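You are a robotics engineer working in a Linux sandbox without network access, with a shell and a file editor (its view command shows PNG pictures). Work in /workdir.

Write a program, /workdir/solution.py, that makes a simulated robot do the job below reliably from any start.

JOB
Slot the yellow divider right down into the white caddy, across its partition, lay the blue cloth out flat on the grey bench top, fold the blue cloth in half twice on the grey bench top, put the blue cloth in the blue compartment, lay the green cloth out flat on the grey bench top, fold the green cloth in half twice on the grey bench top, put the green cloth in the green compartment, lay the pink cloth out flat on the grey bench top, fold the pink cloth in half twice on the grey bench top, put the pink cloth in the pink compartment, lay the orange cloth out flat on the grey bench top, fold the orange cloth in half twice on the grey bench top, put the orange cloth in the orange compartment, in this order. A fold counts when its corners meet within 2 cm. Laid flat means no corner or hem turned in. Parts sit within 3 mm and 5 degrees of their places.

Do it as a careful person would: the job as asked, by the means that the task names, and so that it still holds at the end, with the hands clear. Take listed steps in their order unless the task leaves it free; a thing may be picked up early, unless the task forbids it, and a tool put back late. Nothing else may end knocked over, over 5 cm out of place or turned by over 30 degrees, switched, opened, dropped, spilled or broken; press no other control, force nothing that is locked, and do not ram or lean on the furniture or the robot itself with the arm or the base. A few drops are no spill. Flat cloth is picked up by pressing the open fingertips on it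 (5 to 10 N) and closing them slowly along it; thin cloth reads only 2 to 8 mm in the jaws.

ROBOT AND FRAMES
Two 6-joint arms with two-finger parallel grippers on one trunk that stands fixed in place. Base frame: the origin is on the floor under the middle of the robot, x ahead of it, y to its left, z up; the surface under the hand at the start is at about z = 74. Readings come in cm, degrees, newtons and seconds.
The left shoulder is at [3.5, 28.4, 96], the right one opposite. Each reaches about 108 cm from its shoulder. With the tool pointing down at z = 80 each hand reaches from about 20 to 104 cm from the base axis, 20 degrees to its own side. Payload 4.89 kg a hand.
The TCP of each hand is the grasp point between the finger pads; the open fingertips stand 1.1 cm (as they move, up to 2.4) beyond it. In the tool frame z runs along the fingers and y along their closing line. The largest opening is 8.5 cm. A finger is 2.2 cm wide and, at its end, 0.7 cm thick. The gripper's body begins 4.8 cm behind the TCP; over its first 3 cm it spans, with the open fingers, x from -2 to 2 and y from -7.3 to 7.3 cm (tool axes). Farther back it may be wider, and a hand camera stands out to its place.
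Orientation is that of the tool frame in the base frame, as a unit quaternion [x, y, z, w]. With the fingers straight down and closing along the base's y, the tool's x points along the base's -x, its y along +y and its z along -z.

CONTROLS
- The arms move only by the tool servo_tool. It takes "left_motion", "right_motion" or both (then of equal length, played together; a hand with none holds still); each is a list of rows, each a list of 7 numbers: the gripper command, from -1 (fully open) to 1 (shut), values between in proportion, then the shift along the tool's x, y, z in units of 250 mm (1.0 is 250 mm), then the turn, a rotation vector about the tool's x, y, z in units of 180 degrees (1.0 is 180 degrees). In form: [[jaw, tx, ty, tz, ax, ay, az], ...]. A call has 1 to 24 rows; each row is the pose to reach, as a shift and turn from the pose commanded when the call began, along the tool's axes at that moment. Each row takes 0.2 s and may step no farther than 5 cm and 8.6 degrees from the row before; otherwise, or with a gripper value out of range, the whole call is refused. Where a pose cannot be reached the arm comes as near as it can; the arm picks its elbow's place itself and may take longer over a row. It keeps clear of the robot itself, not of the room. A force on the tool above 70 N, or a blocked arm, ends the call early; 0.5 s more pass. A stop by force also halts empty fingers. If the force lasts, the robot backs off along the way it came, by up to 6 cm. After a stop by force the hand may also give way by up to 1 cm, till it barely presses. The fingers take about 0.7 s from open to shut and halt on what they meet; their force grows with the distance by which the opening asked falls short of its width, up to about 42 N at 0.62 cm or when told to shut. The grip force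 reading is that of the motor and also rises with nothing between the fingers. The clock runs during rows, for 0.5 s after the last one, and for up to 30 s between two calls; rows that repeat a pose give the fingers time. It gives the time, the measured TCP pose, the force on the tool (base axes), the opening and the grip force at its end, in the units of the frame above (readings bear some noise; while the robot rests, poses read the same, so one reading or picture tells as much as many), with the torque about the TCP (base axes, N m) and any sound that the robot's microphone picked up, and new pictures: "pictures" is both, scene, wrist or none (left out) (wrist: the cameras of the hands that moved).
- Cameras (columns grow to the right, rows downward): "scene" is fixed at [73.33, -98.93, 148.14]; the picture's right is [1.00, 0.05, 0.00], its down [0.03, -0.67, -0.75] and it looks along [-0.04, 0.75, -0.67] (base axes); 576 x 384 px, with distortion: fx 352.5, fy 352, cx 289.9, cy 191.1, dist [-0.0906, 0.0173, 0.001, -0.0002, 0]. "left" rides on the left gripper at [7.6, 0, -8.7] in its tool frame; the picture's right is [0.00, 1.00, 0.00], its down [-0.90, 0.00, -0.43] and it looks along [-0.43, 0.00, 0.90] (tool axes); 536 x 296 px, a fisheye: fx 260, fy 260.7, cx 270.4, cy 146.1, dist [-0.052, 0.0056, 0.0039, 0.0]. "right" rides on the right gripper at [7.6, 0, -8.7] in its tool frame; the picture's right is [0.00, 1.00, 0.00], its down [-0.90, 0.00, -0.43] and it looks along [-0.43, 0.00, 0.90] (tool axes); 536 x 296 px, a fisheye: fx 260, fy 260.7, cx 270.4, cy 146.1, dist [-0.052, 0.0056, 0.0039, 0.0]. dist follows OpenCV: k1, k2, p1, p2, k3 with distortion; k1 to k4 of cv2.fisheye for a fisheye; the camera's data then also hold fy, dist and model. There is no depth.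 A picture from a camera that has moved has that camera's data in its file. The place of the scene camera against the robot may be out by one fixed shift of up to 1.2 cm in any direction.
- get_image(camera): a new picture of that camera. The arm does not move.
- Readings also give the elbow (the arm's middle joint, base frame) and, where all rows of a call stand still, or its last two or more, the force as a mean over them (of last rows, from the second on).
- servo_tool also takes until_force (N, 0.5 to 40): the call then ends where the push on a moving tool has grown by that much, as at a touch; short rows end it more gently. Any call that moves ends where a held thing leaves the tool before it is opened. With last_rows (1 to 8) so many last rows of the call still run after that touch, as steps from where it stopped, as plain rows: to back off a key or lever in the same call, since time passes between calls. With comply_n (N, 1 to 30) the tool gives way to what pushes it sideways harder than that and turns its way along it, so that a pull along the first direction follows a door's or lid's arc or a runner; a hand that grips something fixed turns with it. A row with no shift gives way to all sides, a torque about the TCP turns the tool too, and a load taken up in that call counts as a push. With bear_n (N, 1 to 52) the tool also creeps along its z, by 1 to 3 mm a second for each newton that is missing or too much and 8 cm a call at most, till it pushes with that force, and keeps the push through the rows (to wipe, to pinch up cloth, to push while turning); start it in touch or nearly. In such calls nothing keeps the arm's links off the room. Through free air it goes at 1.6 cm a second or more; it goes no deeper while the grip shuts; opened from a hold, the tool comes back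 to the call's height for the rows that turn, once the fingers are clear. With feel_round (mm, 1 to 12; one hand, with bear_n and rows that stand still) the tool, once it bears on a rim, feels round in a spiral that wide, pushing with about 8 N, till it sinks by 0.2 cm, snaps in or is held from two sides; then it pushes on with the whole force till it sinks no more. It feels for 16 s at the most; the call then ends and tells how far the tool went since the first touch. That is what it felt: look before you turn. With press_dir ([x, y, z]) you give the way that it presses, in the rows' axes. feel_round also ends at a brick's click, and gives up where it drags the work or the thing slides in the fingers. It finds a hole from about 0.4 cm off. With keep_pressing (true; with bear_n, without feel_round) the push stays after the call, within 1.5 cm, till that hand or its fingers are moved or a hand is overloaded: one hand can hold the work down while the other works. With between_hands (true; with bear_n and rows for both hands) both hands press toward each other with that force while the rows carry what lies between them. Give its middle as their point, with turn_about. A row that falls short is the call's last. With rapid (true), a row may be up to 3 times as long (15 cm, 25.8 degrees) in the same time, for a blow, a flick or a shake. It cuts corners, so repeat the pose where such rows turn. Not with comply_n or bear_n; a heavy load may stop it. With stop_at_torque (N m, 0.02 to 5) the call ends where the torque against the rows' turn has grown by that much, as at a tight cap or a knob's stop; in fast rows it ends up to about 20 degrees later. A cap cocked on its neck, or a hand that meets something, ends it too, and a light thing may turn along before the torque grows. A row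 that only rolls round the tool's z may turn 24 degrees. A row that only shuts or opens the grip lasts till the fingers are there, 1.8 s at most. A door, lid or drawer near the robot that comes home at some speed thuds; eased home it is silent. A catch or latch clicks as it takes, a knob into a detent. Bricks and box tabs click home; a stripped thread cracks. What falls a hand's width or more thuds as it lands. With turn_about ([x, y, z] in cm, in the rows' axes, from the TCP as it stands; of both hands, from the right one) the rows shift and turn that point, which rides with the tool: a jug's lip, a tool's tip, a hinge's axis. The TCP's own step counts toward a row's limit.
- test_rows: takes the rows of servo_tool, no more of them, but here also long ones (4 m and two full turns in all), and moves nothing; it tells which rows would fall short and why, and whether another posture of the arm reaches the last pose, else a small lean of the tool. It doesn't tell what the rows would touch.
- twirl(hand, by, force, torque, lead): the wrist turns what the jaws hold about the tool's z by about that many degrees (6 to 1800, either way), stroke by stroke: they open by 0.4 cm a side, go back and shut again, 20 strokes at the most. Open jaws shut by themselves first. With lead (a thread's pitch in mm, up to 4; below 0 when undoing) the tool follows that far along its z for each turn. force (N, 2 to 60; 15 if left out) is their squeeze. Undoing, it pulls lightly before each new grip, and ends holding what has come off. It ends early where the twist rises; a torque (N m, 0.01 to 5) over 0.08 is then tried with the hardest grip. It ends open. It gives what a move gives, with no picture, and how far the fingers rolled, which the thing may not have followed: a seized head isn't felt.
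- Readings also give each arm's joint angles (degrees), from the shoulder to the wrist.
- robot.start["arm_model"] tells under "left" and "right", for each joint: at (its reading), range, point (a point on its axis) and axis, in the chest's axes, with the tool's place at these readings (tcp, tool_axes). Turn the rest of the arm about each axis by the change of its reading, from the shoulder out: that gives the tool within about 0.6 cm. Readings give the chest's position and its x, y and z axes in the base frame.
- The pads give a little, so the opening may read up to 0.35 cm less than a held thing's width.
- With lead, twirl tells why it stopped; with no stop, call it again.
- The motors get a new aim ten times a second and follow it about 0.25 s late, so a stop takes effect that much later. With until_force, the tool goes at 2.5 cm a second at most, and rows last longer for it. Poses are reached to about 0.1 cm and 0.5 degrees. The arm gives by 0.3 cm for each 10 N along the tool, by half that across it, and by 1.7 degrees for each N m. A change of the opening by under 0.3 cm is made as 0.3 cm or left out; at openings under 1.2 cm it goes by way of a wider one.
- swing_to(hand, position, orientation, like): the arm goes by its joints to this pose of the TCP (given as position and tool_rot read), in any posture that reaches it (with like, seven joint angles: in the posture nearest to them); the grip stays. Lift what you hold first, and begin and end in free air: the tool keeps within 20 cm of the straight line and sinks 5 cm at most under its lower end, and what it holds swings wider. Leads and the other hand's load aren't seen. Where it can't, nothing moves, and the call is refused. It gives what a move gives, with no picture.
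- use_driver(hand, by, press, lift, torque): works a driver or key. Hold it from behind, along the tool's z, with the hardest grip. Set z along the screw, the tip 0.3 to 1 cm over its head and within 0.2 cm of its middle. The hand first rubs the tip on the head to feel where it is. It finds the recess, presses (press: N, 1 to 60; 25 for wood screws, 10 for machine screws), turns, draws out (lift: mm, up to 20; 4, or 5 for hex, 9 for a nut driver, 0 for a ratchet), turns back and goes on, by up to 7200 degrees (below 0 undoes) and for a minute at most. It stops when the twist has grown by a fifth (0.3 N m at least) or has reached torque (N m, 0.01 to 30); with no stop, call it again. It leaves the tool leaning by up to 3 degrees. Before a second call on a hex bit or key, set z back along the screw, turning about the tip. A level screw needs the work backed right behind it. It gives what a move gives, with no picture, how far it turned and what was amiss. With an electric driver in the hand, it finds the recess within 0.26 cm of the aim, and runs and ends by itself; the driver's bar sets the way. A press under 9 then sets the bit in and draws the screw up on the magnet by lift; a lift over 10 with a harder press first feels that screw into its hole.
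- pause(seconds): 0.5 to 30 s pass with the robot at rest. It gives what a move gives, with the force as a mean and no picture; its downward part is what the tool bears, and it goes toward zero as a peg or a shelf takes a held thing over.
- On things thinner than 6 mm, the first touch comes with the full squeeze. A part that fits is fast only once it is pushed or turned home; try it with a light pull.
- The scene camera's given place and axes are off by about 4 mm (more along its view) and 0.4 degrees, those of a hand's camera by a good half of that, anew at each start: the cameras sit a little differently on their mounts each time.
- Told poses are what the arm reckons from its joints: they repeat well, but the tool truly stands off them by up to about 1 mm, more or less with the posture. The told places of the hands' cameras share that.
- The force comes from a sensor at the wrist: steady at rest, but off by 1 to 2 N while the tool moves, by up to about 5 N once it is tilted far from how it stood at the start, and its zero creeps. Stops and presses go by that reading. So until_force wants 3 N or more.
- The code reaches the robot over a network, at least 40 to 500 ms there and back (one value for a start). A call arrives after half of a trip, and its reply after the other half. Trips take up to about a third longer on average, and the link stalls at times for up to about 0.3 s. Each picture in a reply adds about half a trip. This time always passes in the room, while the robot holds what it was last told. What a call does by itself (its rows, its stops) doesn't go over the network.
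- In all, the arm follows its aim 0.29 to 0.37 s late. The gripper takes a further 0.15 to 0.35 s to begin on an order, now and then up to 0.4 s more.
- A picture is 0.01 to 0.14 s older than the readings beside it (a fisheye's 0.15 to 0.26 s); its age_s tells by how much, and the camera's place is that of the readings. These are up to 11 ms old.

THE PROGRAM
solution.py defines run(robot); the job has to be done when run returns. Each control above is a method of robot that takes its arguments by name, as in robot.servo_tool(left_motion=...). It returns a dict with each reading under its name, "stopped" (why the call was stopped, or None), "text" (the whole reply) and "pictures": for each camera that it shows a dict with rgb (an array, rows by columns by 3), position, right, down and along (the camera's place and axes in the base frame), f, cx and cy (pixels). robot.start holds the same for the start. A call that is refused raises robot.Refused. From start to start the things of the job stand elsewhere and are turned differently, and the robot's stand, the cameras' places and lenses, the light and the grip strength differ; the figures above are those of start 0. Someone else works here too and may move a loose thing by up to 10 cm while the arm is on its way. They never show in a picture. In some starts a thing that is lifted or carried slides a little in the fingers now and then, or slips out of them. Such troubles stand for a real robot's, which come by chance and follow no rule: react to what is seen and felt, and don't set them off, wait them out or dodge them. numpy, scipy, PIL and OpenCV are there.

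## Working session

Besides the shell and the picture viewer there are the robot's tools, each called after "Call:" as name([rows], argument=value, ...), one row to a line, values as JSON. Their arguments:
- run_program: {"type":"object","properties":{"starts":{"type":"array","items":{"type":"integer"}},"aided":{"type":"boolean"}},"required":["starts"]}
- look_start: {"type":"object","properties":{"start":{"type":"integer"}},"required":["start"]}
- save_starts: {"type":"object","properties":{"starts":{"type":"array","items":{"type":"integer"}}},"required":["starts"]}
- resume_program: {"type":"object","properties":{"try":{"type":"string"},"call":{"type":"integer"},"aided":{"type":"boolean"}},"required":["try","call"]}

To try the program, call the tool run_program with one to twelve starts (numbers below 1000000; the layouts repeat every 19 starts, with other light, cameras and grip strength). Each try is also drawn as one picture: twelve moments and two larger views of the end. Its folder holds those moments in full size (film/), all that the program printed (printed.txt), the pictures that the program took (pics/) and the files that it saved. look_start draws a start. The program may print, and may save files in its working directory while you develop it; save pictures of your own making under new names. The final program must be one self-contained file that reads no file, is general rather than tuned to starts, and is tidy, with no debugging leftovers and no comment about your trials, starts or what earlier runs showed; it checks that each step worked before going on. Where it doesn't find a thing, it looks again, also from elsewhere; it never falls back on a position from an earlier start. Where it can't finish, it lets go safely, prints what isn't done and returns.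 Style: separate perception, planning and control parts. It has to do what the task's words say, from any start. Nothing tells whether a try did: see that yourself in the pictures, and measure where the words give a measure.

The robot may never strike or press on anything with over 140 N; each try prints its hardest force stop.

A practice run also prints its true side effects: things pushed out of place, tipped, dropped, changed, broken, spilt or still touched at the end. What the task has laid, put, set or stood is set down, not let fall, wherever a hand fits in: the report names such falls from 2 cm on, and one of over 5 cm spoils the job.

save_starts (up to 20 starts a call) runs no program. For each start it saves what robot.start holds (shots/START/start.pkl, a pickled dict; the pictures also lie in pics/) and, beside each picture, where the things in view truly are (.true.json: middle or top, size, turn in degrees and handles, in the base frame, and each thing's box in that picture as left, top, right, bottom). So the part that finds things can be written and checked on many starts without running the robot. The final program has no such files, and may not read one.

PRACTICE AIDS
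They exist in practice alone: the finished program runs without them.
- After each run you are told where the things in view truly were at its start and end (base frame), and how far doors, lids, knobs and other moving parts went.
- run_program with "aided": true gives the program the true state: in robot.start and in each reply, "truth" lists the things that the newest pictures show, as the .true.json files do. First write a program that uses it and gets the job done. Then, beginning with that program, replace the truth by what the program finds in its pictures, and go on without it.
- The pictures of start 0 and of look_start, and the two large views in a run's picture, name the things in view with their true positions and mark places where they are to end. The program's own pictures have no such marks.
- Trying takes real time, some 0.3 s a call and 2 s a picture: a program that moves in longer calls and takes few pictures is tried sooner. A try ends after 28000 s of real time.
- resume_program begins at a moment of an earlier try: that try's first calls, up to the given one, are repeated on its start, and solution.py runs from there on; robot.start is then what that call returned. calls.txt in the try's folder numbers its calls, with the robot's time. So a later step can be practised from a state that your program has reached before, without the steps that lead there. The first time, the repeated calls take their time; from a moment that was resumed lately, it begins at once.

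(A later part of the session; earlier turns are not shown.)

```bash
cd /workdir && cat src/p4_clothplan.py src/p5_control.py
```

```text
# ---- handling the divider --------------------------------------------------------------

DIVIDER_GRIP = np.array([-1.9, 0.0, 2.3])  # beside the middle, so that the fingers clear the partition


def divider_grip(divider, opening=0.0):
    return Pose(divider.to_base(DIVIDER_GRIP), divider.yaw, -divider.dip, opening)


def slotting(caddy):
    """The hand's poses that work the divider in: one end first, weaving so that it finds slots and notches."""
    slot = Placed(caddy.position, wrap(caddy.yaw, 180))
    home = DIVIDER_SIZE[2] / 2
    rim, notch = home + CADDY_HEIGHT - CADDY_FLOOR, home + (CADDY_HEIGHT - CADDY_FLOOR) / 2

    def weave(first, last, swing, count):
        return [point + (-1) ** k * np.array([*swing, 0, 0]) for k, point in enumerate(np.linspace(first, last, count))]

    points = [(-0.3, 0, rim + 1.6, 3), *weave((-0.3, 0, rim + 0.9, 3), (-0.3, 0, rim + 0.3, 3), (0, 0.25), 6),
              *weave((-0.15, 0, rim + 0.15, 3), (0.6, 0, rim - 0.4, 3), (0, 0.25), 8),
              *weave((0.6, 0, rim - 0.4, 2), (0.6, 0, rim - 0.6, 0), (0, 0.2), 6),
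              *weave((0, 0, notch + 0.15, 0), (0, 0, notch - 0.3, 0), (0.3, 0), 5), (0, 0, notch - 0.6, 0),
              (0, 0, home - 0.4, 0)]
    return [divider_grip(Placed(slot.to_base(point[:3]), slot.yaw, point[3])) for point in points]


# ---- handling cloth --------------------------------------------------------------------

P = dict(drag1=4.2, w2=5.3, inset2=1.9, splay2=0, press2=7, tilt2=0, tries=6)
IN_JAWS = 1.7  # how much of a pinched cloth is drawn up between the fingers
HEM = 2.3  # how far from its edge a cloth is pinched


@dataclass(frozen=True)
class Track:
    """A straight way over a surface for one hand, or for two side by side."""
    origin: np.ndarray
    way: np.ndarray
    yaws: dict
    sense: float = 0.0  # 1 where the left hand keeps to the left of the way, -1 where the right one does
    span: float = 0.0
    splay: float = 0.0  # how far two hands lean away from each other

    def at(self, along, height, tilt=0.0, opening=0.0, wider=0.0):
        """The hands' poses at a point of the track; with a positive tilt the wrists go ahead."""
        poses = {}
        for hand, yaw in self.yaws.items():
            outward = self.sense * SIDE[hand] * leftward(self.way)
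            xy = self.origin[:2] + along * self.way + outward * (self.span + wider) / 2
            poses[hand] = touching(xy, self.origin[2] + height, yaw, opening, tilt * self.way + self.splay * outward)
        return poses

    def moved(self, middle, by, ahead):
        """The track turned by an angle, with its origin so far ahead of a place."""
        way = direction(heading(self.way) + by)
        return replace(self, origin=middle + ahead * at_height(way, 0), way=way,
                       yaws={hand: yaw + by for hand, yaw in self.yaws.items()})


@dataclass(frozen=True)
class Laying:
    """How a cloth is taken up, hung from the hands and laid down along a track, up to the track's origin."""
    grips: dict
    track: Track
    free: float  # how far the cloth hangs below the fingertips
    drag: float = 4.0  # how far its end is drawn over the surface
    tilt: float = 0.0
    height: float = 0.3

    def hanging(self, wider=0.0):
        return self.track.at(-self.free - self.drag - 2, self.free + 2.5, wider=wider)

    def ascent(self, reach):
        high, low = ({hand: pose.raised(by).but(opening=0.0) for hand, pose in self.grips.items()} for by in (12.5, 6))
        return [high if reach.allows(high) else low, self.hanging()]

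    def descent(self):
        at, free = self.track.at, self.free
        return [at(-free - self.drag, free), at(-free - self.drag / 2, free - 1.5), at(-free, free - 3),
                at(-1.5, 3, self.tilt), at(0, self.height, self.tilt)]

    def retreat(self, opening):
        return self.track.at(0.3 + self.tilt / 12, self.height + 3.6 - self.tilt / 16, self.tilt, opening)

    def landmarks(self, reach):
        return [self.grips, *self.ascent(reach), self.descent()[-1], self.retreat(2.4)]

    def suits(self, reach):
        stages = [reach.with_rests(stage) for stage in self.landmarks(reach)]
        return reach.allows(*stages) and reach.passes(*stages[1:3])


def in_order(options):
    return [plan for _, plan in sorted(options, key=lambda option: option[0])]


def work_spot(bench, colour, reach):
    """The place with the most room for the flat cloth where both hands can work on it."""
    steps = np.arange(-20, 20.1, bench.CELL)
    margin = np.maximum(abs(steps)[:, None], abs(steps)) - CLOTH_SIDE / 2
    crowding = cv2.filter2D(bench.hindrance(colour), -1, np.float32(np.exp(-np.maximum(margin - 1, 0) / 2)))
    cost = crowding * bench.CELL ** 2 + 0.04 * norm(bench.xy - [55, 0]) ** 2
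    near = norm(bench.xy - [55, 0]) < 30
    for xy in bench.xy[near][np.argsort(cost[near])[::5]]:
        spot = at_height(xy, reach.bench_z)
        track = Track(spot, direction(0), {"left": -90, "right": 90}, 1, 20)
        if reach.allows(track.at(CLOTH_SIDE / 2 + 6, CLOTH_SIDE)):
            return spot
    raise Trouble("there is no room on the bench")


def bite(corner, forward):
    """Where to pinch beside a corner so as to hold one of its sides level, and the way that side runs."""
    side = corner.ahead if forward else corner.behind
    inward = leftward(side) if forward else -leftward(side)
    other = corner.behind if forward else corner.ahead
    narrowing = np.clip(HEM * (other @ side) / max(other @ inward, 0.3), -0.5, 2.0)
    return corner.tip + (2.8 + narrowing) * side + HEM * inward, side, inward


def two_hand_spreads(first, second, spot, reach):
    """The ways to spread a cloth by the hem between two corners, the easiest first."""
    bites = bite(first, True), bite(second, False)
    options = []
    for sense, flips, lean, tilt in itertools.product((1, -1), ((0, 0), (0, 1), (1, 0)), (0, 10, 18), (40, 25)):
        held = dict(zip(HANDS, bites[::sense]))
        chord = held["right"][0] - held["left"][0]
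        swing, span = wrap(heading(chord) + 90), np.clip(norm(chord), 14, 19)
        yaws = {hand: SIDE[hand] * (180 * flip - 90) for hand, flip in zip(HANDS, flips)}
        free = CLOTH_SIDE - HEM - IN_JAWS
        track = Track(spot, np.array([sense, 0.0]), yaws, sense, span, 2 * (19 - span)).moved(spot, 0, free - CLOTH_SIDE / 2)
        grips = {}
        for hand, (place, side, _) in held.items():
            yaw = yaws[hand] + swing + wrap(heading(side) - heading(SIDE[hand] * chord))
            grips[hand] = touching(place, spot[2], yaw, 3.6, -lean * direction(yaw) * (direction(yaw) @ side))
        if abs(swing) < 125 and reach.allows(grips):
            cost = abs(swing) + 60 * sum(flips) + 2 * lean + 15 * sense - 3 * tilt - 8 * min(reach.gap(grips), 5)
            options.append((cost, Laying(grips, track, free, tilt=tilt)))
    return in_order(options)


def one_hand_spreads(corner, spot, reach, crowding):
    """The ways to hang a cloth from one corner and lay it down again, the easiest first."""
    half = CLOTH_SIDE / np.sqrt(2)
    free = 2 * half - HEM - IN_JAWS - 1
    options = []
    for hand, forward, lean, facing in itertools.product(HANDS, (True, False), (0, 15, -15), (1, -1)):
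        place, side, inward = bite(corner, forward)
        yaw = wrap(heading(facing * side), about=reach.bearing(hand, place))
        grips = {hand: touching(place, spot[2], yaw, 3.6, lean * direction(yaw))}
        if not reach.allows(grips, {hand: grips[hand].raised(7)}):
            continue
        for bearing, shift in itertools.product((-115, -90, -65, 65, 90, 115), (-5, 0, 5, 10)):
            middle = spot + [0, shift, 0]
            by = wrap(yaw + bearing - heading(inward), about=reach.bearing(hand, middle)) - yaw
            track = Track(middle, inward, {hand: yaw}).moved(middle, by, free - half)
            cost = (crowding(rectangle(middle, bearing, 2 * half + 12, 20)) + abs(by) / 15 + abs(shift) + abs(lean)
                    + abs(abs(bearing) - 90) / 6 - min(corner.straight[forward], 8))
            options.append((cost, Laying(grips, track, free, tilt=30)))
    return in_order(options)


def pair_promise(cloth, first, second, laid):
    """How likely two corners, anticlockwise in this order, are the two ends of a hem that isn't turned in."""
    chord = second.tip - first.tip
    run = (second.place - first.place) % cloth.perimeter
    bends = [abs(wrap(heading(way) - heading(chord))) for way in (first.ahead, -second.behind)]
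    doubt = ((max(norm(chord) - CLOTH_SIDE - 0.5, 0) / 1.5) ** 2 + (max(run - CLOTH_SIDE - 1, 0) / 7) ** 2
             + (max(CLOTH_SIDE - 3 - run, 0) / 3.5) ** 2 + (max(max(bends) - 45, 0) / 30) ** 2)
    if cloth.opened > 0.72:
        doubt += np.clip(CLOTH_SIDE - 1.5 - norm(chord), 0, 3) + 2 * (1 - cross(unit(chord), laid))
    return np.sqrt(first.promise * second.promise) * (np.exp(-doubt / 2) + 0.02) * (13 < norm(chord) < 33)


def spreads(cloth, spot, reach, crowding, shunned, laid):
    """The ways to open a cloth out, the most promising first. They keep off places where a pinch has failed."""
    hull = cv2.convexHull(np.float32(cloth.outline))[:, 0]
    corners, lifted = [], laid.any()
    for corner in cloth.corners():
        promise = corner.promise + (0.15 if lifted else 0.02) * corner.pointed * (depth_inside(hull, corner.tip) < 1)
        promise *= 0.3 ** sum(norm(corner.tip - place) < 5 for place in shunned)
        corners.append(replace(corner, promise=promise / (1 + crowding(rectangle(corner.tip, 0, 5, 5)) / 4)))
    choices = [(-pair_promise(cloth, *pair, laid), pair) for pair in itertools.permutations(corners, 2)]
    choices += [(-corner.promise * (0.03 if lifted else 0.2) * min(norm(corner.tip - cloth.middle) / 14, 1.2),
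                 (corner,)) for corner in corners]
    for chosen in in_order(choice for choice in choices if choice[0] < 0):
        plans = two_hand_spreads(*chosen, spot, reach) if len(chosen) == 2 else one_hand_spreads(
            *chosen, spot, reach, crowding)
        yield from itertools.islice((plan for plan in plans if plan.suits(reach)), 4)


def stroke(place, outward, reach, now):
    """The track on which one hand strokes outward over a place at a cloth's edge, or None."""
    options = []
    for hand, quarter in itertools.product(HANDS, (90, -90)):
        yaw = wrap(heading(outward) + quarter, about=reach.bearing(hand, place))
        track = Track(at_height(place, reach.bench_z), outward, {hand: yaw})
        if reach.allows(track.at(-8, 5), track.at(6, 5)):
            options.append((abs(yaw - now[hand].yaw) / 2 + norm(place - now[hand].xy), track))
    return next(iter(in_order(options)), None)


def midlines(frame, z, inset):
    """The tracks that put both hands on a midline of a frame, with their cameras outward."""
    middles = (frame + np.roll(frame, -1, 0)) / 2 - frame.mean(0)
    for to_left, sense in itertools.product(middles, (1, -1)):
        swing = wrap(heading(to_left) - 90)
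        if abs(swing) < 100:
            yield Track(at_height(frame.mean(0), z), -sense * leftward(unit(to_left)),
                        {hand: swing - 90 * SIDE[hand] for hand in HANDS}, sense, 2 * (norm(to_left) - inset)), swing


def first_folds(cloth, spot, crowding, toward):
    """The ways to lift the flat cloth by its midline and lay it down doubled, turned to suit the second fold."""
    free = CLOTH_SIDE / 2 - IN_JAWS
    options = []
    for (line, swing), across, tilt, shift in itertools.product(
            midlines(cloth.frame(), spot[2], 1.9), (-75, -60, -45, 45, 60, 75), (35, 20, 5), (0, -5, 5)):
        middle = spot + [0, shift, 0]
        track = line.moved(middle, across - swing, free + 0.7 - CLOTH_SIDE / 4)
        cost = (abs(swing) + abs(across - swing) / 4 + abs(abs(across) - 65) - 2 * tilt + 60 * (line.way @ toward)
                + abs(shift) + crowding(rectangle(middle[:2] - 2 * track.way, heading(track.way), 22, CLOTH_SIDE + 4)))
        options.append((cost, Laying(line.at(0, 0, 0, 3.4), track, free, P["drag1"], tilt, 1.6)))
    return in_order(options)


def second_folds(cloth, spot):
    """The ways to lift the doubled cloth by its short midline and lay it down doubled again."""
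    free = CLOTH_SIDE / 2 - 2.6
    options = []
    for (line, swing), splay in itertools.product(midlines(cloth.frame(), spot[2], P["inset2"]), (6, 9, 12, 16, 20)):
        if line.span < CLOTH_SIDE / 2 and splay >= P["splay2"]:
            line = replace(line, splay=splay)
            track = line.moved(spot, -swing, free + 0.7 - CLOTH_SIDE / 4)
            cost = 5 * splay + abs(swing) + 5 * line.sense * np.sign(spot[0] - 48)
            options.append((cost, Laying(line.at(0, 0.3, 0, P["w2"]), track, free, 6, P["tilt2"], 0.9)))
    return in_order(options)


def clamping(track):
    """The stages in which a hand takes a folded cloth by its crease, one finger sliding under it."""
    return [track.at(along, height, 30, opening) for along, height, opening in (
        (3, 0.4, 4), (2, 0.4, 4), (0.7, 0.4, 4), (0.3, 0.3, 3), (0, 0.2, 2), (0, 0.4, 1.4), *[(0, 0.8, 0)] * 3)]


def stowings(fold, goal, reach):
    """The ways to take a folded cloth from where a fold left it, and lay it down about a goal."""
    options = []
    for hand, quarter, side in itertools.product(HANDS, (90, -90), (0, 90, 180, 270)):
        yaw = wrap(heading(fold.track.way) + quarter, about=reach.bearing(hand, fold.track.origin))
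        crease = Track(fold.track.origin, fold.track.way, {hand: yaw})
        by = wrap(goal.yaw + side + quarter, about=reach.bearing(hand, goal.position)) - yaw
        plan = Laying(clamping(crease)[0], crease.moved(goal.position, by, fold.free - 6), fold.free, 4.5, 0, 1.2)
        options.append((abs(by) + abs(yaw) / 4 + norm(goal.position - reach.base[hand]), (plan, crease)))
    return in_order(options)


# ======================================================================================
# Control
# ======================================================================================

class Arms:
    """Moves the hands through poses of the base frame, and takes pictures."""

    MOST_ROWS = 24
    LEAST_OPENING = 1.4  # the fingers reach narrower openings only by a slow detour

    def __init__(self, robot):
        self.robot = robot
        self.reply = robot.start
        self.opening = {hand: self.width(hand) if self.width(hand) > 1.0 else 0.0 for hand in HANDS}
        self.tint = {}
        self.mount_error = {}

    def width(self, hand):
        return min(self.reply[f"{hand}_gripper_width"], FULL_OPENING)

    def force(self, hand):
        return np.array(self.reply.get(f"{hand}_mean force", self.reply[f"{hand}_contact_force"]))

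    def pose(self, hand):
        axes = Rotation.from_quat(self.reply[f"{hand}_tool_rot"]).as_matrix()
        yaw, pitch, roll = Rotation.from_matrix(axes @ np.diag([-1.0, 1.0, -1.0])).as_euler("ZYX", degrees=True)
        joints = self.reply[f"{hand}_joint angles"]
        yaw = wrap(yaw, about=SIDE[hand] * (joints[-1] - joints[0]))
        return Pose(np.array(self.reply[f"{hand}_position"], float), yaw, -pitch, self.opening[hand], roll)

    def poses(self, hands=HANDS):
        return {hand: self.pose(hand) for hand in hands}

    def view_of(self, camera, picture):
        if camera not in self.tint:
            self.tint[camera] = View.tint_of(picture)
        return View(picture, self.tint[camera], self.mount_error.get(camera))

    def look(self, camera):
        return self.view_of(camera, self.robot.get_image(camera=camera)["pictures"][camera])

    def jaw_command(self, opening):
        return 1 - 2 * np.clip(opening, self.LEAST_OPENING, FULL_OPENING) / FULL_OPENING if opening > 0.01 else 1.0

    def rows(self, paths):
        """The controls' arguments for equally long lists of poses, one row for each."""
        motions = {}
        for hand, now in self.poses(paths).items():
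            rows, turned = motions.setdefault(f"{hand}_motion", []), np.zeros(3)
            for pose in paths[hand]:
                short = Rotation.from_matrix(now.axes.T @ pose.axes).as_rotvec() / np.pi
                long = short - 2 * unit(short)
                turned = short if norm(short - turned) <= norm(long - turned) else long
                shift = now.axes.T @ (pose.position - now.position) / 25.0
                rows.append(np.r_[self.jaw_command(pose.opening), shift, turned].tolist())
        return motions

    def paths(self, stages, step, step_turn=8.0):
        """Divides the straight ways between stages into rows. Each stage gives poses for the same hands."""
        paths = {hand: [pose] for hand, pose in self.poses(stages[0]).items()}
        for stage in stages:
            legs = {hand: (paths[hand][-1], stage[hand]) for hand in paths}
            count = int(np.ceil(max(max(norm(b.position - a.position) / step, 1,
                                        np.hypot(abs(b.yaw - a.yaw) + abs(b.roll - a.roll), b.lean - a.lean) / step_turn)
                                    for a, b in legs.values())))
            for hand, (a, b) in legs.items():
                paths[hand] += [a.toward(b, (row + 1) / count) for row in range(count)]
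        return {hand: path[1:] for hand, path in paths.items()}

    def can_follow(self, stages):
        """Asks the robot whether the arms would get through the stages."""
        paths = {hand: path[:self.MOST_ROWS] for hand, path in self.paths(stages, 100, 120).items()}
        try:
            reply = self.robot.test_rows(**self.rows(paths))
        except self.robot.Refused:
            return True
        return not any(f"{hand} hand would fall short" in reply for hand in HANDS)

    def play(self, paths, **options):
        """Plays equally long lists of poses. Gives why it stopped, or None."""
        try:
            self.reply = self.robot.servo_tool(**self.rows(paths), **options)
        except self.robot.Refused as refusal:
            raise Trouble(f"a move was refused ({refusal})") from refusal
        for hand, path in paths.items():
            self.opening[hand] = path[-1].opening
        return self.reply["stopped"]

    def move(self, stages, step=4.5, **options):
        """Moves hands together along straight lines through stages. Gives why it stopped, or None."""
        paths = self.paths(stages, step)
        while any(paths.values()):
            part = {hand: path[:self.MOST_ROWS] for hand, path in paths.items()}
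            stopped, done = self.play(part, **options), self.MOST_ROWS
            if stopped and "left the tool" in stopped and all(self.opening[hand] > 0 for hand in part):
                done = int(np.argmin(sum(norm([pose.position for pose in path] - self.pose(hand).position)
                                         for hand, path in part.items())))
            elif stopped:
                return stopped
            elif "bear_n" not in options and not all(self.is_at(hand, path[-1]) for hand, path in part.items()):
                return "a hand fell short of its goal"
            paths = {hand: path[done:] for hand, path in paths.items()}
        return None

    def is_at(self, hand, goal):
        now = self.pose(hand)
        return norm(now.position - goal.position) < 1.0 and abs(now.yaw - goal.yaw) + abs(now.lean - goal.lean) < 5

    def follow(self, stages, **options):
        """A move that has to reach its end."""
        stopped = self.move(stages, **options)
        if stopped:
            raise Trouble(stopped)

    def shut(self, hands, rows=3, **options):
        """Shuts the fingers in even steps, with the hands at rest."""
        return self.play({hand: [now.but(opening=width) for width in
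                                 (*np.linspace(now.opening, self.LEAST_OPENING, rows), 0.0, 0.0)]
                          for hand, now in self.poses(hands).items()}, **options)

    def open(self, hands, opening):
        self.play({hand: [now.but(opening=opening)] * 2 for hand, now in self.poses(hands).items()})
```

```bash
cd /workdir && cat src/p6_hands.py src/p7_job.py
```

```text
class Hands:
    """What the hands do over the bench."""

    def __init__(self, arms, reach):
        self.arms, self.reach = arms, reach

    def route(self, stages):
        """The way for both hands to the first of some stages, and on through the others."""
        now = self.arms.poses()
        return self.reach.route(now, stages[0]) + [self.reach.with_rests(stage, now) for stage in stages[1:]]

    def travel(self, *stages):
        """Takes hands through stages; a hand that has no part in them rests."""
        route = self.route(stages)
        moving = [hand for hand in HANDS if hand in stages[0] or not all(self.arms.is_at(hand, stage[hand])
                                                                         for stage in route)]
        self.arms.follow([{hand: stage[hand] for hand in moving} for stage in route])

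    def can_do(self, laying):
        return laying.suits(self.reach) and self.arms.can_follow(self.route(laying.landmarks(self.reach)))

    def lifts(self, hands, *heights):
        return [{hand: now.raised(height) for hand, now in self.arms.poses(hands).items()} for height in heights]

    def holding(self):
        return [hand for hand in HANDS if self.arms.opening[hand] == 0 and self.arms.width(hand) > 0.02]

    def check_hold(self, hands):
        if len(self.holding()) < len(hands):
            raise Trouble("the fingers hold nothing")

    def pinch(self, poses, press=7.0):
        """Presses the open fingertips on cloth, shuts them along it and lifts a little."""
        self.travel(*({hand: pose.raised(height) for hand, pose in poses.items()} for height in (0.9, 0.4, 0.18)))
        self.arms.shut(poses, rows=int(1.4 * max(pose.opening for pose in poses.values()) + 0.6), bear_n=press)
        self.arms.move(self.lifts(poses, 0.25, 0.3, 0.35, 0.5, 3))

    def lay(self, plan, opening=2.4):
        """Lays the hanging cloth down and lets go of it."""
        self.check_hold(plan.grips)
        self.arms.follow(plan.descent(), step=2.7)
        self.arms.open(plan.grips, opening)
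        self.arms.follow([plan.retreat(opening)], step=2)

    def fold(self, plan, press=7):
        self.pinch(plan.grips, press)
        self.check_hold(plan.grips)
        self.arms.follow(plan.ascent(self.reach), step=2.7)
        self.lay(plan)

    def spread(self, plan):
        """Lifts a pinched cloth till it hangs free, and lays it down along the plan's track."""
        self.check_hold(plan.grips)
        self.arms.follow(plan.ascent(self.reach), step=4)
        if len(plan.grips) == 2:
            plan = self.stretch(plan)
        self.lay(plan, 1.5)
        self.stroke(plan.track.moved(plan.track.origin, 0, IN_JAWS), HEM)

    def stretch(self, plan):
        """Draws the hands apart till the cloth between them is just taut. Gives the plan for that span."""
        plan = replace(plan, track=replace(plan.track, span=CLOTH_SIDE * 1.3, splay=0))
        self.arms.move([plan.hanging()], step=0.2, until_force=3)
        left, right = self.arms.poses().values()
        span = norm(left.tips - right.tips) - 0.4
        return replace(plan, track=replace(plan.track, span=span, splay=max(2 * (17 - span), 0)))

    def stroke(self, track, depth):
        """Turns out a hem that lies folded back from the track's origin: one finger holds, the other pushes."""
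        start = -depth - 3.2
        self.travel(track.at(start, 1.2, 0, 1.5), track.at(start, 0.7, -3.5, 1.5), track.at(start, 0.2, -3.5, 1.5))
        self.arms.follow([track.at(start + 0.6 * (opening - 1.5), 0.2, -3.5, opening)
                          for opening in (1.5, *np.linspace(1.5, FULL_OPENING, 10), FULL_OPENING)], bear_n=5)

    def stow(self, plan, crease):
        """Clamps a folded cloth by its crease, carries it and lays it down."""
        stages = clamping(crease)
        self.travel(*stages)
        self.check_hold(plan.grips)
        high = plan.free + CADDY_HEIGHT + 4
        over = {hand: pose.at(z=crease.origin[2] + high + FINGERTIP) for hand, pose in plan.hanging().items()}
        self.arms.follow([crease.at(-4, plan.free), crease.at(-4, high), over, plan.hanging()], step=2.7)
        self.lay(plan)

    def feel(self, hand, point, yaw, press=4):
        """Presses the shut fingertips on a surface at about a point. Gives the surface's height."""
        pose = touching(point, point[2], yaw)
        self.travel({hand: pose.raised(1.2)})
        self.arms.move([{hand: pose.raised(-1.0)}], step=0.2, until_force=press)
        self.arms.move(self.lifts([hand], 0, 0, 0), bear_n=press)
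        return self.arms.pose(hand).tips[2]

    def slot(self, hand, poses):
        """Works the held divider down through the poses till it stops, and lets go."""
        self.arms.move([{hand: pose} for pose in poses], step=0.3, until_force=18)
        self.arms.open([hand], 3.0)

    def let_go(self):
        """Sets down whatever the hands hold, and clears them."""
        holding = self.holding()
        if holding:
            low = self.reach.bench_z + FINGERTIP + 1.5
            self.arms.move([{hand: now.at(z=min(low, now.position[2])) for hand, now in self.arms.poses(holding).items()}],
                           step=0.5, until_force=5)
        self.arms.open(HANDS, 4.0)
        self.arms.move([{hand: self.reach.drawn_in(hand, now.raised(8)) for hand, now in self.arms.poses().items()}])


# ======================================================================================
# The job
# ======================================================================================

class Job:
    def __init__(self, robot):
        self.arms = Arms(robot)
        self.reach = Reach(robot.start)
        self.hands = Hands(self.arms, self.reach)
        self.bench = BenchMap()
        self.first_views = [self.arms.view_of(*item) for item in robot.start["pictures"].items()]
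        self.caddy = None
        self.hand = "right"

    @property
    def z(self):
        return self.reach.bench_z

    # ---- looking ----

    def caddy_outline(self):
        return rectangle(self.caddy.position, self.caddy.yaw, CADDY_SIDE + 2, CADDY_SIDE + 2)

    def look_from(self, hand, pose):
        pose = self.reach.drawn_in(hand, pose)
        self.hands.travel({hand: pose}, {hand: pose})
        return self.arms.look(hand)

    def look_down(self, xy, height):
        """Takes a picture from over a place, with the leading hand where it can get there."""
        options = {hand: self.reach.lookout(hand, xy, self.z + height, self.arms.pose(hand).yaw) for hand in HANDS}
        hand = min(HANDS, key=lambda hand: options[hand][0] + 5 * (hand != self.hand))
        view = self.look_from(hand, options[hand][1])
        if self.caddy:
            self.bench.update(view, self.z, self.caddy_outline())
        return view

    def search(self, name, spot, first_views):
        """Gives what 'spot' finds in the first picture that shows it, looking over the whole bench if need be."""
        further = (self.look_down(xy, 50) for xy in ((60, -40), (75, -15), (45, -15), (45, 25), (75, 25)))
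        for view in itertools.chain(first_views, further):
            found = spot(view)
            if found:
                return found, view
        raise Trouble(f"the {name} is nowhere to be seen")

    def see_caddy(self):
        caddy, view = self.search("caddy", lambda view: spot_caddy(view, self.z),
                                  [self.look_down(self.caddy.position[:2], 42)])
        self.caddy, _ = measure_caddy([view], caddy)
        return view

    def survey(self):
        """Finds the caddy, and from it the bench's height and the true place of the leading hand's camera."""
        self.caddy, _ = self.search("caddy", lambda view: spot_caddy(view, self.z), self.first_views)
        self.hand = min(HANDS, key=lambda hand: norm(self.caddy.position - self.reach.base[hand]))
        views, side = [self.see_caddy()], SIDE[self.hand]
        for inward, height, yaw, lean in ((8, 32, 90, -22), (0, 20, 0, -18), (-4, 30, -90, -22), (34, 30, -90, 8)):
            place = self.caddy.position[:2] - [0, side * inward]
            views.append(self.look_from(self.hand, viewpoint(place, self.z + height, -side * yaw, lean)))
        caddy, _ = measure_caddy(views, self.caddy, calibrate=True, height_leeway=5)
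        floor = self.hands.feel(self.hand, caddy.to_base([*LABELS["blue"], 0]), 0.0)
        print("VAR FLOOR", caddy.position[2], floor, self.arms.force(self.hand))
        caddy = Placed(at_height(caddy.position, floor), caddy.yaw)
        self.caddy, self.arms.mount_error[self.hand] = measure_caddy(views, caddy, calibrate=True)
        self.reach.bench_z = self.caddy.position[2] - CADDY_FLOOR
        return views

    def see_cloth(self, colour, height=48, thickness=0.15, near=None):
        """Looks at a cloth, from elsewhere if need be, till its whole outline shows."""
        search = [(55, 0), (75, 25), (75, -25), (50, 35)]
        cloth = None
        for _ in range(7):
            near = self.bench.place_of(colour) if near is None else near
            if near is None and not search:
                break
            near = search.pop(0) if near is None else near
            cloth = find_cloth(self.look_down(near, height), colour, self.z + thickness, near, self.caddy_outline())
            if cloth and cloth.whole:
                break
            near, height = cloth and cloth.middle, min(height + 5, 55)
        if cloth is None:
            raise Trouble(f"the {colour} cloth is nowhere to be seen")
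        return cloth

    # ---- the divider ----

    def slot_divider(self, views):
        hand = self.hand
        divider, _ = self.search("divider", lambda view: spot_divider(view, self.z + 5.8), views)
        divider = measure_divider(views, replace(divider, yaw=wrap(divider.yaw, 180)))
        print("VAR DIV", divider.position, round(divider.yaw, 2), self.caddy.position, round(self.caddy.yaw, 2))
        grip = divider_grip(divider, 3.0)
        view = self.look_from(hand, grip.raised(4))
        print("VAR DIV", view.share_of("yellow", divider.to_base(np.linspace((-8, 0, 2.6), (12, 0, 2.6), 40))))
        self.arms.follow([{hand: grip}], step=0.5, until_force=8)
        self.arms.shut([hand])
        poses = slotting(self.caddy)
        self.arms.follow(self.hands.lifts([hand], 2, 5) + [{hand: poses[0]}] * 2, step=2)
        self.hands.check_hold([hand])
        self.arms.look("scene")
        print("VAR CAD", measure_caddy([self.arms.look(hand)], self.caddy)[0].position); show("yellow divider")
        self.hands.slot(hand, poses)
        print("VAR SLOT", self.arms.pose(hand).position - poses[-1].position)
        self.see_caddy(); show("yellow divider"); show("white cloth caddy")

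    # ---- the cloths ----

    def crowding(self, colour):
        hindrance = self.bench.hindrance(colour)

        def total(polygon):
            points = np.round((polygon - self.bench.xy[0, 0]) / self.bench.CELL).astype(np.int32)[:, ::-1]
            return (cv2.fillPoly(np.zeros_like(hindrance), [points.copy()], 1) * hindrance).sum() * self.bench.CELL ** 2
        return total

    def choose(self, plans):
        """The first of some plans that the arms can carry out."""
        for plan in itertools.islice(plans, 60):
            if self.hands.can_do(plan):
                return plan
        raise Trouble("the arms cannot get at the cloth")

    def is_flat(self, cloth):
        side, dent = cloth.misfit(CLOTH_SIDE, CLOTH_SIDE)
        return side < 1.0 and dent < 0.9

    def lay_flat(self, colour):
        shunned, near, way, stroked = [], None, np.zeros(2), []
        for _ in range(P['tries']):
            cloth = self.see_cloth(colour, 38 if near is None else 48, near=near)
            if self.is_flat(cloth):
                return cloth, way
            try:
                groups = [[tuck for tuck in group if not stroked and tuck[1] @ way > 0.5]
                          for group in cloth.tucks() if all(tuck[2] < 3.5 for tuck in group)] if cloth.opened > 0.85 else []
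                if any(groups):
                    group = max(filter(None, groups), key=lambda group: group[0][1] @ way)
                    for place, outward, depth in group:
                        print("STROKE", place.round(), round(heading(outward)), round(depth, 1))
                        stroked.append(outward)
                        track = stroke(place, outward, self.reach, self.arms.poses())
                        if track:
                            self.hands.stroke(track, depth)
                    continue
                spot = work_spot(self.bench, colour, self.reach); vary()
                plan = self.choose(spreads(cloth, spot, self.reach, self.crowding(colour), shunned, way))
                self.hands.pinch(plan.grips)
                shunned += [pose.xy for hand, pose in plan.grips.items() if hand not in self.hands.holding()]
                self.hands.spread(plan)
                self.bench.forget(colour)
                shunned, stroked, near, way = [], [], spot[:2], plan.track.way
            except Trouble as trouble:
                print("VAR TROUBLE", trouble)
                self.hands.let_go()
        raise Trouble("it would not lie flat")

    def put_away(self, colour):
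        cloth, way = self.lay_flat(colour)
        spot = work_spot(self.bench, colour, self.reach)
        self.hands.fold(self.choose(first_folds(cloth, spot, self.crowding(colour), way)))
        cloth = self.see_cloth(colour, 42, 0.4, spot[:2])
        fold = self.choose(second_folds(cloth, spot))
        self.hands.fold(fold, P["press2"])
        self.see_cloth(colour, 30, 0.7, spot[:2])
        goal = Placed(self.caddy.to_base([*LABELS[colour], 0]), self.caddy.yaw)
        self.hands.stow(*next(item for item in stowings(fold, goal, self.reach) if self.hands.can_do(item[0])))
        self.bench.forget(colour)
        self.look_down(goal.position[:2], 30)
```

```bash
cd /workdir && cat src/dev.py src/dev2.py src/e12.py build.sh mock.py sheet.py ed.py; ls runs | tail -20; ls runs/$(ls runs | tail -1)
```

```text
# ---- dev only
import time as _time, pickle as _pickle, traceback as _tb
_LOG = open("log.txt", "w"); _T0 = _time.time(); TRUTH = {}; _N = [0]
def print(*x):
    _LOG.write(" ".join(map(str, x)) + "\n"); _LOG.flush()
np.set_printoptions(precision=2, suppress=True, linewidth=200)
def which(robot):
    x, y, _ = TRUTH["white cloth caddy"]["centre"]; return round(x - 64), round(y + 42)
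def _note(r):
    t = r.get("truth")
    if t:
        for x in (t.get("things") if isinstance(t, dict) else t): TRUTH[x["name"]] = x
class Spy:
    def __init__(s, robot):
        s._r = robot; s.start = robot.start; s.Refused = robot.Refused; _note(robot.start); s.last = robot.start
    def __getattr__(s, name):
        def call(**kw):
            _N[0] += 1
            r = getattr(s._r, name)(**kw); _note(r)
            who = ">".join(f.name for f in _tb.extract_stack()[-7:-1] if f.name not in ("play", "move", "go", "<module>", "_run_code", "_run_module_as_main", "run", "wrapped"))
            if name == "get_image":
                p = r["pictures"][kw["camera"]]
                _pickle.dump(dict(pic=p, cam=kw["camera"], truth=dict(TRUTH), who=who), open(f"v{_N[0]:04d}.pkl", "wb"))
                print(f"  #{_N[0]} {who} {kw['camera']}")
            elif name == "test_rows": print(f"  #{_N[0]} test", len(kw.get("left_motion", [])), r["text"][:300].replace("\n", " | "))
            elif "clock" in r:
                hs = [h for h in HANDS if h + "_motion" in kw]
                extra = [e for e in r["text"].split("chest axes")[-1].split("\n")[1:] if not e.startswith("truth")]
                print(f"  #{_N[0]} {_time.time()-_T0:.0f}s t={r['clock']} {who}", *[f"| {h[0]} {r[h+'_position']} F{r.get(h+'_mean force', r[h+'_contact_force'])} w{r[h+'_gripper_width']} g{r[h+'_grip_force']}" for h in hs], *([">>", extra] if extra else []))
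            return r
        return call
def show(name):
    t = TRUTH.get(name)
    if t: print("TRUE", name, *([t["own_corners"], t["lies_open"], t["top_z"]] if "own_corners" in t else [t["centre"], t["yaw"], t.get("tilt")]))

def dist(name):
    t = TRUTH.get(name + " cloth")
    if not t: return "?"
    c = np.array(t["own_corners"]); return f"{[round(float(norm(c[i, :2] - c[j, :2])), 1) for i, j in ((0, 1), (1, 2), (2, 3), (3, 0), (0, 2), (1, 3))]} {(c[:, 2] - 74).round(1)} {t['lies_open']} top{round(t['top_z'] - 74, 1)}".replace(",", "")
_see = Job.see_cloth
def see_cloth(self, colour, height=48, thickness=0.15, near=None):
    c = _see(self, colour, height, thickness, near); fr = c.frame()
    if thickness < 0.3 and c.opened < 0.7: print("SEE", _N[0], colour, thickness, "|", f"t{self.arms.reply['clock']:.0f}", round(c.opened, 2)); return c
    print("SEE", _N[0], colour, thickness, "|", f"t{self.arms.reply['clock']:.0f}", norm(np.roll(fr, -1, 0) - fr).round(1), abs(c.dents(fr)[1]).max().round(1), "| T", dist(colour)); return c
Job.see_cloth = see_cloth
_choose = Job.choose
def choose(self, plans):
    n = _N[0]; t = _time.process_time(); p = _choose(self, plans)
    print("PLAN", n, repr([(h[0], *[round(float(x), 1) for x in (*q.tips[:2], q.yaw, q.lean)]) for h, q in p.grips.items()]), "|", len(p.grips), f"way{heading(p.track.way):.0f} t{p.tilt} s{p.track.splay:.0f} d{p.drag}", f"tests{_N[0] - n}" * (_N[0] > n + 1)); return p
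Job.choose = choose
_pinch = Hands.pinch
def pinch(self, poses, *a, **k):
    r = _pinch(self, poses, *a, **k); print("W", [self.arms.width(h) for h in poses]); return r
Hands.pinch = pinch
_stretch = Hands.stretch
def stretch(self, *a):
    r = _stretch(self, *a); print("SPAN", round(r.track.span, 1)); return r
Hands.stretch = stretch
def vary(): pass
_fold = Hands.fold
def fold(self, plan, *a):
    _fold(self, plan, *a)
    if P.get("peek"):
        track = replace(plan.track, span=max(plan.track.span, 14), splay=0)
        for tilt in (35, 25, 15):
            stage = track.at(7, 3.0, tilt, 2.4)
            if self.reach.allows(stage):
                self.arms.move([stage]); [self.arms.look(h) for h in HANDS]; break
Hands.fold = fold
def run(robot):
    robot = Spy(robot); job = Job(robot); r = np.random.default_rng(int(robot.start["pictures"]["scene"]["rgb"].sum()))
    P.update(tries=5, peek=True)
    job.slot_divider(job.survey())
    job.look_down((60, 0), 50)
    for colour in CLOTHS:
        P.update(drag1=[4.2, 8][r.integers(2)], splay2=[0, 16][r.integers(2)])
        try:
            job.put_away(colour); print("SEE", _N[0], colour, 1.0, "| DONE | T", dist(colour))
        except Trouble as t:
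            print("VAR TROUBLE", t); job.hands.let_go()
        except Exception: print("VAR", _tb.format_exc()[-300:]); return
#!/bin/bash
cd /workdir
if [ -n "$1" ]; then cat src/p[0-9]*.py src/dev.py src/dev2.py src/$1 > solution.py; else cat src/p[0-9]*.py > solution.py; fi
cat src/p[0-9]*.py > lib.py
python3 -m py_compile solution.py
"""Kinematic stand-in for the robot: runs solution.py to catch coding slips."""
import sys,os,pickle,copy,runpy,numpy as np,cv2
from scipy.spatial.transform import Rotation as R
S=int(sys.argv[1]); start=pickle.load(open(f'/workdir/shots/{S}/start.pkl','rb'))
OFF=np.array([(0,0),(0,5),(-5,0),(-15,0),(-10,0),(-5,0),(0,10),(5,0),(0,5),(-10,5),(0,0),(0,-5),(-10,0),(5,5),(5,5),(-5,0),(-10,5),(-10,-5),(5,-10)][S])
os.makedirs('/tmp/mock',exist_ok=True); os.chdir('/tmp/mock'); sys.path.insert(0,'/workdir'); import solution as L
rng=np.random.default_rng(S)
COL=dict(blue=(70,105,185),green=(75,150,95),pink=(205,125,155),orange=(200,105,55),yellow=(200,150,30))
cad=np.array([64,-42])+OFF; W={'div':L.Placed(np.r_[cad+[0,21],77.2],0.)}
cl={c:L.rectangle(np.array(p)+OFF,a,19,11) for c,p,a in(('blue',(55,20),80),('green',(76,32),30),('pink',(86,10),70),('orange',(87,-11),100))}
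def render(pic):
    v=L.View.__new__(L.View); v.data=pic; v.place(np.zeros(6)); im=np.full((pic['rgb'].shape[0]*3,pic['rgb'].shape[1]*3,3),60,np.uint8)
    def poly(P,c,hull=False):
        Q=np.vstack([np.linspace(a,b,40) for a,b in zip(P,np.roll(P,-1,0))]); cv2.fillPoly(im,[np.round((v.project(Q)*3+1)*8).astype(np.int32)],c,cv2.LINE_8,3)
    poly(L.at_height(L.rectangle(np.array([78,0])+OFF,0,70,140),74),(180,180,180))
    for c,m in L.LABELS.items():
        poly(L.at_height(L.rectangle(cad+m,0,13,13),74.45),COL[c]); poly(L.at_height(L.rectangle(cad+m,0,1.5,7),74.45),(200,200,200))
    poly(L.at_height(L.rectangle(cad+[0,21],0,22,5),74.5),(50,50,50))
    for c,P in cl.items(): poly(L.at_height(P,74.2),COL[c])
    B=W['div'].to_base(L.BOX_CORNERS*L.DIVIDER_SIZE)
    for f in((0,1,5,4),(2,3,7,6),(1,3,7,5)): poly(B[list(f)],COL['yellow'])
    return cv2.resize(im,None,fx=1/3,fy=1/3,interpolation=cv2.INTER_AREA)
class Robot:
    class Refused(Exception): pass
    def __init__(s):
        s.shut={}; s.r=dict(start); s.start=start; s.Rm={h:R.from_quat(start[h+'_tool_rot']).as_matrix() for h in L.HANDS}
        start['truth']=[dict(name='white cloth caddy',centre=[*cad,76],yaw=0)]
        for p in start['pictures'].values(): p['rgb']=render(p)
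    def servo_tool(s,**k):
        r=dict(s.r); r['stopped']=None; r['pictures']={}; n=set()
        for h in L.HANDS:
            if h+'_motion' not in k: continue
            rows=np.array(k[h+'_motion']); n.add(len(rows)); assert 1<=len(rows)<=24 and len(n)==1 and abs(rows[:,0]).max()<=1
            p0,R0=np.array(r[h+'_position']),s.Rm[h]; pp,Rp=p0,R0; j=list(r[h+'_joint angles'])
            for row in rows:
                p=p0+R0@row[1:4]*25; Rn=R0@R.from_rotvec(row[4:]*np.pi).as_matrix(); rv=R.from_matrix(Rp.T@Rn).as_rotvec(degrees=True)
                assert np.linalg.norm(p-pp)<=5 and (np.linalg.norm(rv)<=8.6 or np.linalg.norm(rv[:2])<1e-3 and abs(rv[2])<24),(p-pp,rv)
                assert not(row[0]<1 and s.shut.get(h) and p[2]>83 and 'force' not in str(s.r.get('stopped')) and s.shut[h]=='pinch'),'opened in the air'
                s.shut[h]=row[0]==1 and ('pinch' if 'bear_n' in k and rows[0,0]<1 else s.shut.get(h) or 1)
                j[-1]+=L.SIDE[h]*L.wrap(L.heading(Rn[:,0])-L.heading(Rp[:,0])); pp,Rp=p,Rn
            s.Rm[h]=Rp; r[h+'_position']=pp.round(2).tolist(); r[h+'_tool_rot']=R.from_matrix(Rp).as_quat().tolist(); r[h+'_joint angles']=j
            r[h+'_gripper_width']=max((1-rows[-1,0])*4.25,0.4)
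        r['clock']=round(r['clock']+0.2*len(rows)+0.9,1)
        if k.get('until_force') in (4,8.5): r['right_position'][2]+=1; r['stopped']='force'
        if k.get('until_force')==3 and len(k)==3: r['stopped']='force'
        s.r=r; return r
    def test_rows(s,**k): assert len(k['left_motion'])<=24; return dict(text='ok',stopped=None)
    def pause(s,seconds): return s.r
    def get_image(s,camera):
        p=dict(start['pictures'][camera])
        if camera!='scene':
            M=s.Rm[camera]; p.update(position=s.r[camera+'_position']+M@[7.6,0,-8.7],right=M@[0,1,0],down=M@[-.903,0,-.43],along=M@[-.43,0,.903])
        p['rgb']=render(p); return dict(pictures={camera:p})
def hook(name,f):
    o=getattr(L.Hands,name)
    def w(self,*a,**k): r=o(self,*a,**k); f(*a); return r
    setattr(L.Hands,name,w)
def put(p,back,l,w,c=None):
    t=p.track; m=np.mean([g.xy for g in p.grips.values()],0); c=max(cl,key=lambda c:L.depth_inside(cl[c],m))
    cl[c]=L.rectangle(t.origin[:2]-back*t.way,L.heading(t.way),l,w); W['c']=c
hook('spread',lambda p:put(p,p.free-12.7,*([rng.choice([25.3,22.7]),25.3] if len(p.grips)==2 else [24,14])))
hook('fold',lambda p,*a:put(p,p.free-5.7,12.7+3*(rng.random()<0.2*(len(sys.argv)>2)),25.3 if p.track.span>15 else 12.7))
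hook('stow',lambda p,*a:put(p,p.free-6,12.7,12.7))
hook('slot',lambda *a:W.update(div=L.Placed(np.r_[cad,77.0],0.)))
def stroked(t,*a):
    if 'c' in W and 540<abs(L.area(cl[W['c']])) and rng.random()<0.4: cl[W['c']]=L.rectangle(cl[W['c']].mean(0),0,25.3,25.3)
hook('stroke',stroked)
rb=Robot(); L.run(rb); print('clock',rb.r['clock'])
import sys,ast
from tv import *
run=sys.argv[1]; cols=int(sys.argv[2]) if len(sys.argv)>2 else 9; only=sys.argv[3].split(',') if len(sys.argv)>3 else None; T=[]
quiet=len(sys.argv)>4
for d in sorted(glob.glob(f'runs/{run}' if 'start' in run else f'runs/{run}_*')):
    if not quiet: print('\n==',d[5:],end='')
    L=open(d+'/log.txt').read().split('\n'); plans={int(l.split()[1]):ast.literal_eval(l.split(' ',2)[2].split('|')[0]) for l in L if l.startswith('PLAN')}
    for l in L:
        if l.startswith('  #') or not l: continue
        if l.startswith('PLAN'): l='>'+l.split('|')[1]
        if not quiet: print(('\n' if l.startswith(('SEE','VAR')) else '')+' '.join(l.replace(',','').split()).replace('[ ','[').replace('SEE ',''),end=' ')
        if l.startswith('SEE'):
            _,n,cl,th=l.split()[:4]; n=int(n); th=float(th)
            if only and str(th) not in only and cl not in only: continue
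            f=f'{d}/v{n:04d}.pkl'; x=load(f); t=x['truth'].get(cl+' cloth')
            c=find_cloth(x['view'],cl,74+th,t['centre'] if t else x['view'].position,CAD(x['truth']) if th<1 else None)
            half=20 if th<.3 else 15 if th<.6 else 10
            top=TopView(x['view'],74+th,c.middle if c else x['view'].position,half,half/110); im,px=draw(top)
            for k,p in enumerate(t['own_corners'] if t else []): cv2.circle(im,px(p),3,(0,255,255) if p[2]<74.9 else (255,255,0),1)
            if c and th<.3:
                for k in c.corners():
                    if k.promise>0.05: cv2.putText(im,f"{k.promise*100:.0f}",px(k.tip),0,0.4,(0,0,200),1)
            for h,a,b,yaw,_ in plans.get(n,[]): cv2.polylines(im,[np.array([px(q) for q in rectangle((a,b),yaw,2.2,4)])],True,(255,255,255))
            cv2.putText(im,f"{d.split('start')[1]}#{n}",(2,11),0,0.45,(0,0,255),1); T.append(im)
if T: mont(T,'v/a.png',cols,1)
def sub(f,*pairs):
    s=open(f).read()
    for a,b in pairs:
        assert a in s,(f,a); s=s.replace(a,b)
    open(f,'w').write(s)
def between(f,a,b,new):
    s=open(f).read(); i=s.index(a); j=s.index(b,i) if b else len(s); open(f,'w').write(s[:i]+new+s[j:])
012_start104
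012_start98
013_start100
013_start101
013_start102
013_start103
013_start104
013_start98
014_start117
014_start119
014_start120
014_start121
014_start122
014_start123
015_start133
015_start134
015_start135
015_start137
015_start144
015_start146
calls.txt
film
film.png
log.txt
pics
printed.txt
solution.py
v0002.pkl
v0004.pkl
v0006.pkl
v0008.pkl
v0010.pkl
v0015.pkl
v0019.pkl
v0020.pkl
v0026.pkl
v0028.pkl
v0030.pkl
v0043.pkl
v0053.pkl
v0063.pkl
v0064.pkl
v0066.pkl
v0075.pkl
v0077.pkl
v0092.pkl
v0104.pkl
v0106.pkl
v0120.pkl
v0133.pkl
v0137.pkl
v0154.pkl
v0166.pkl
v0168.pkl
v0182.pkl
v0195.pkl
v0199.pkl
```

```bash
cd /workdir && cat start0/pics/000_scene.true.json 2>/dev/null | head -150; ls start0/pics shots | head -40
```

```text
shots:
0
1
10
11
12
13
14
15
16
17
18
2
3
4
5
6
7
8
9

start0/pics:
000_left.json
000_left.png
000_right.json
000_right.png
000_scene.json
000_scene.png
```

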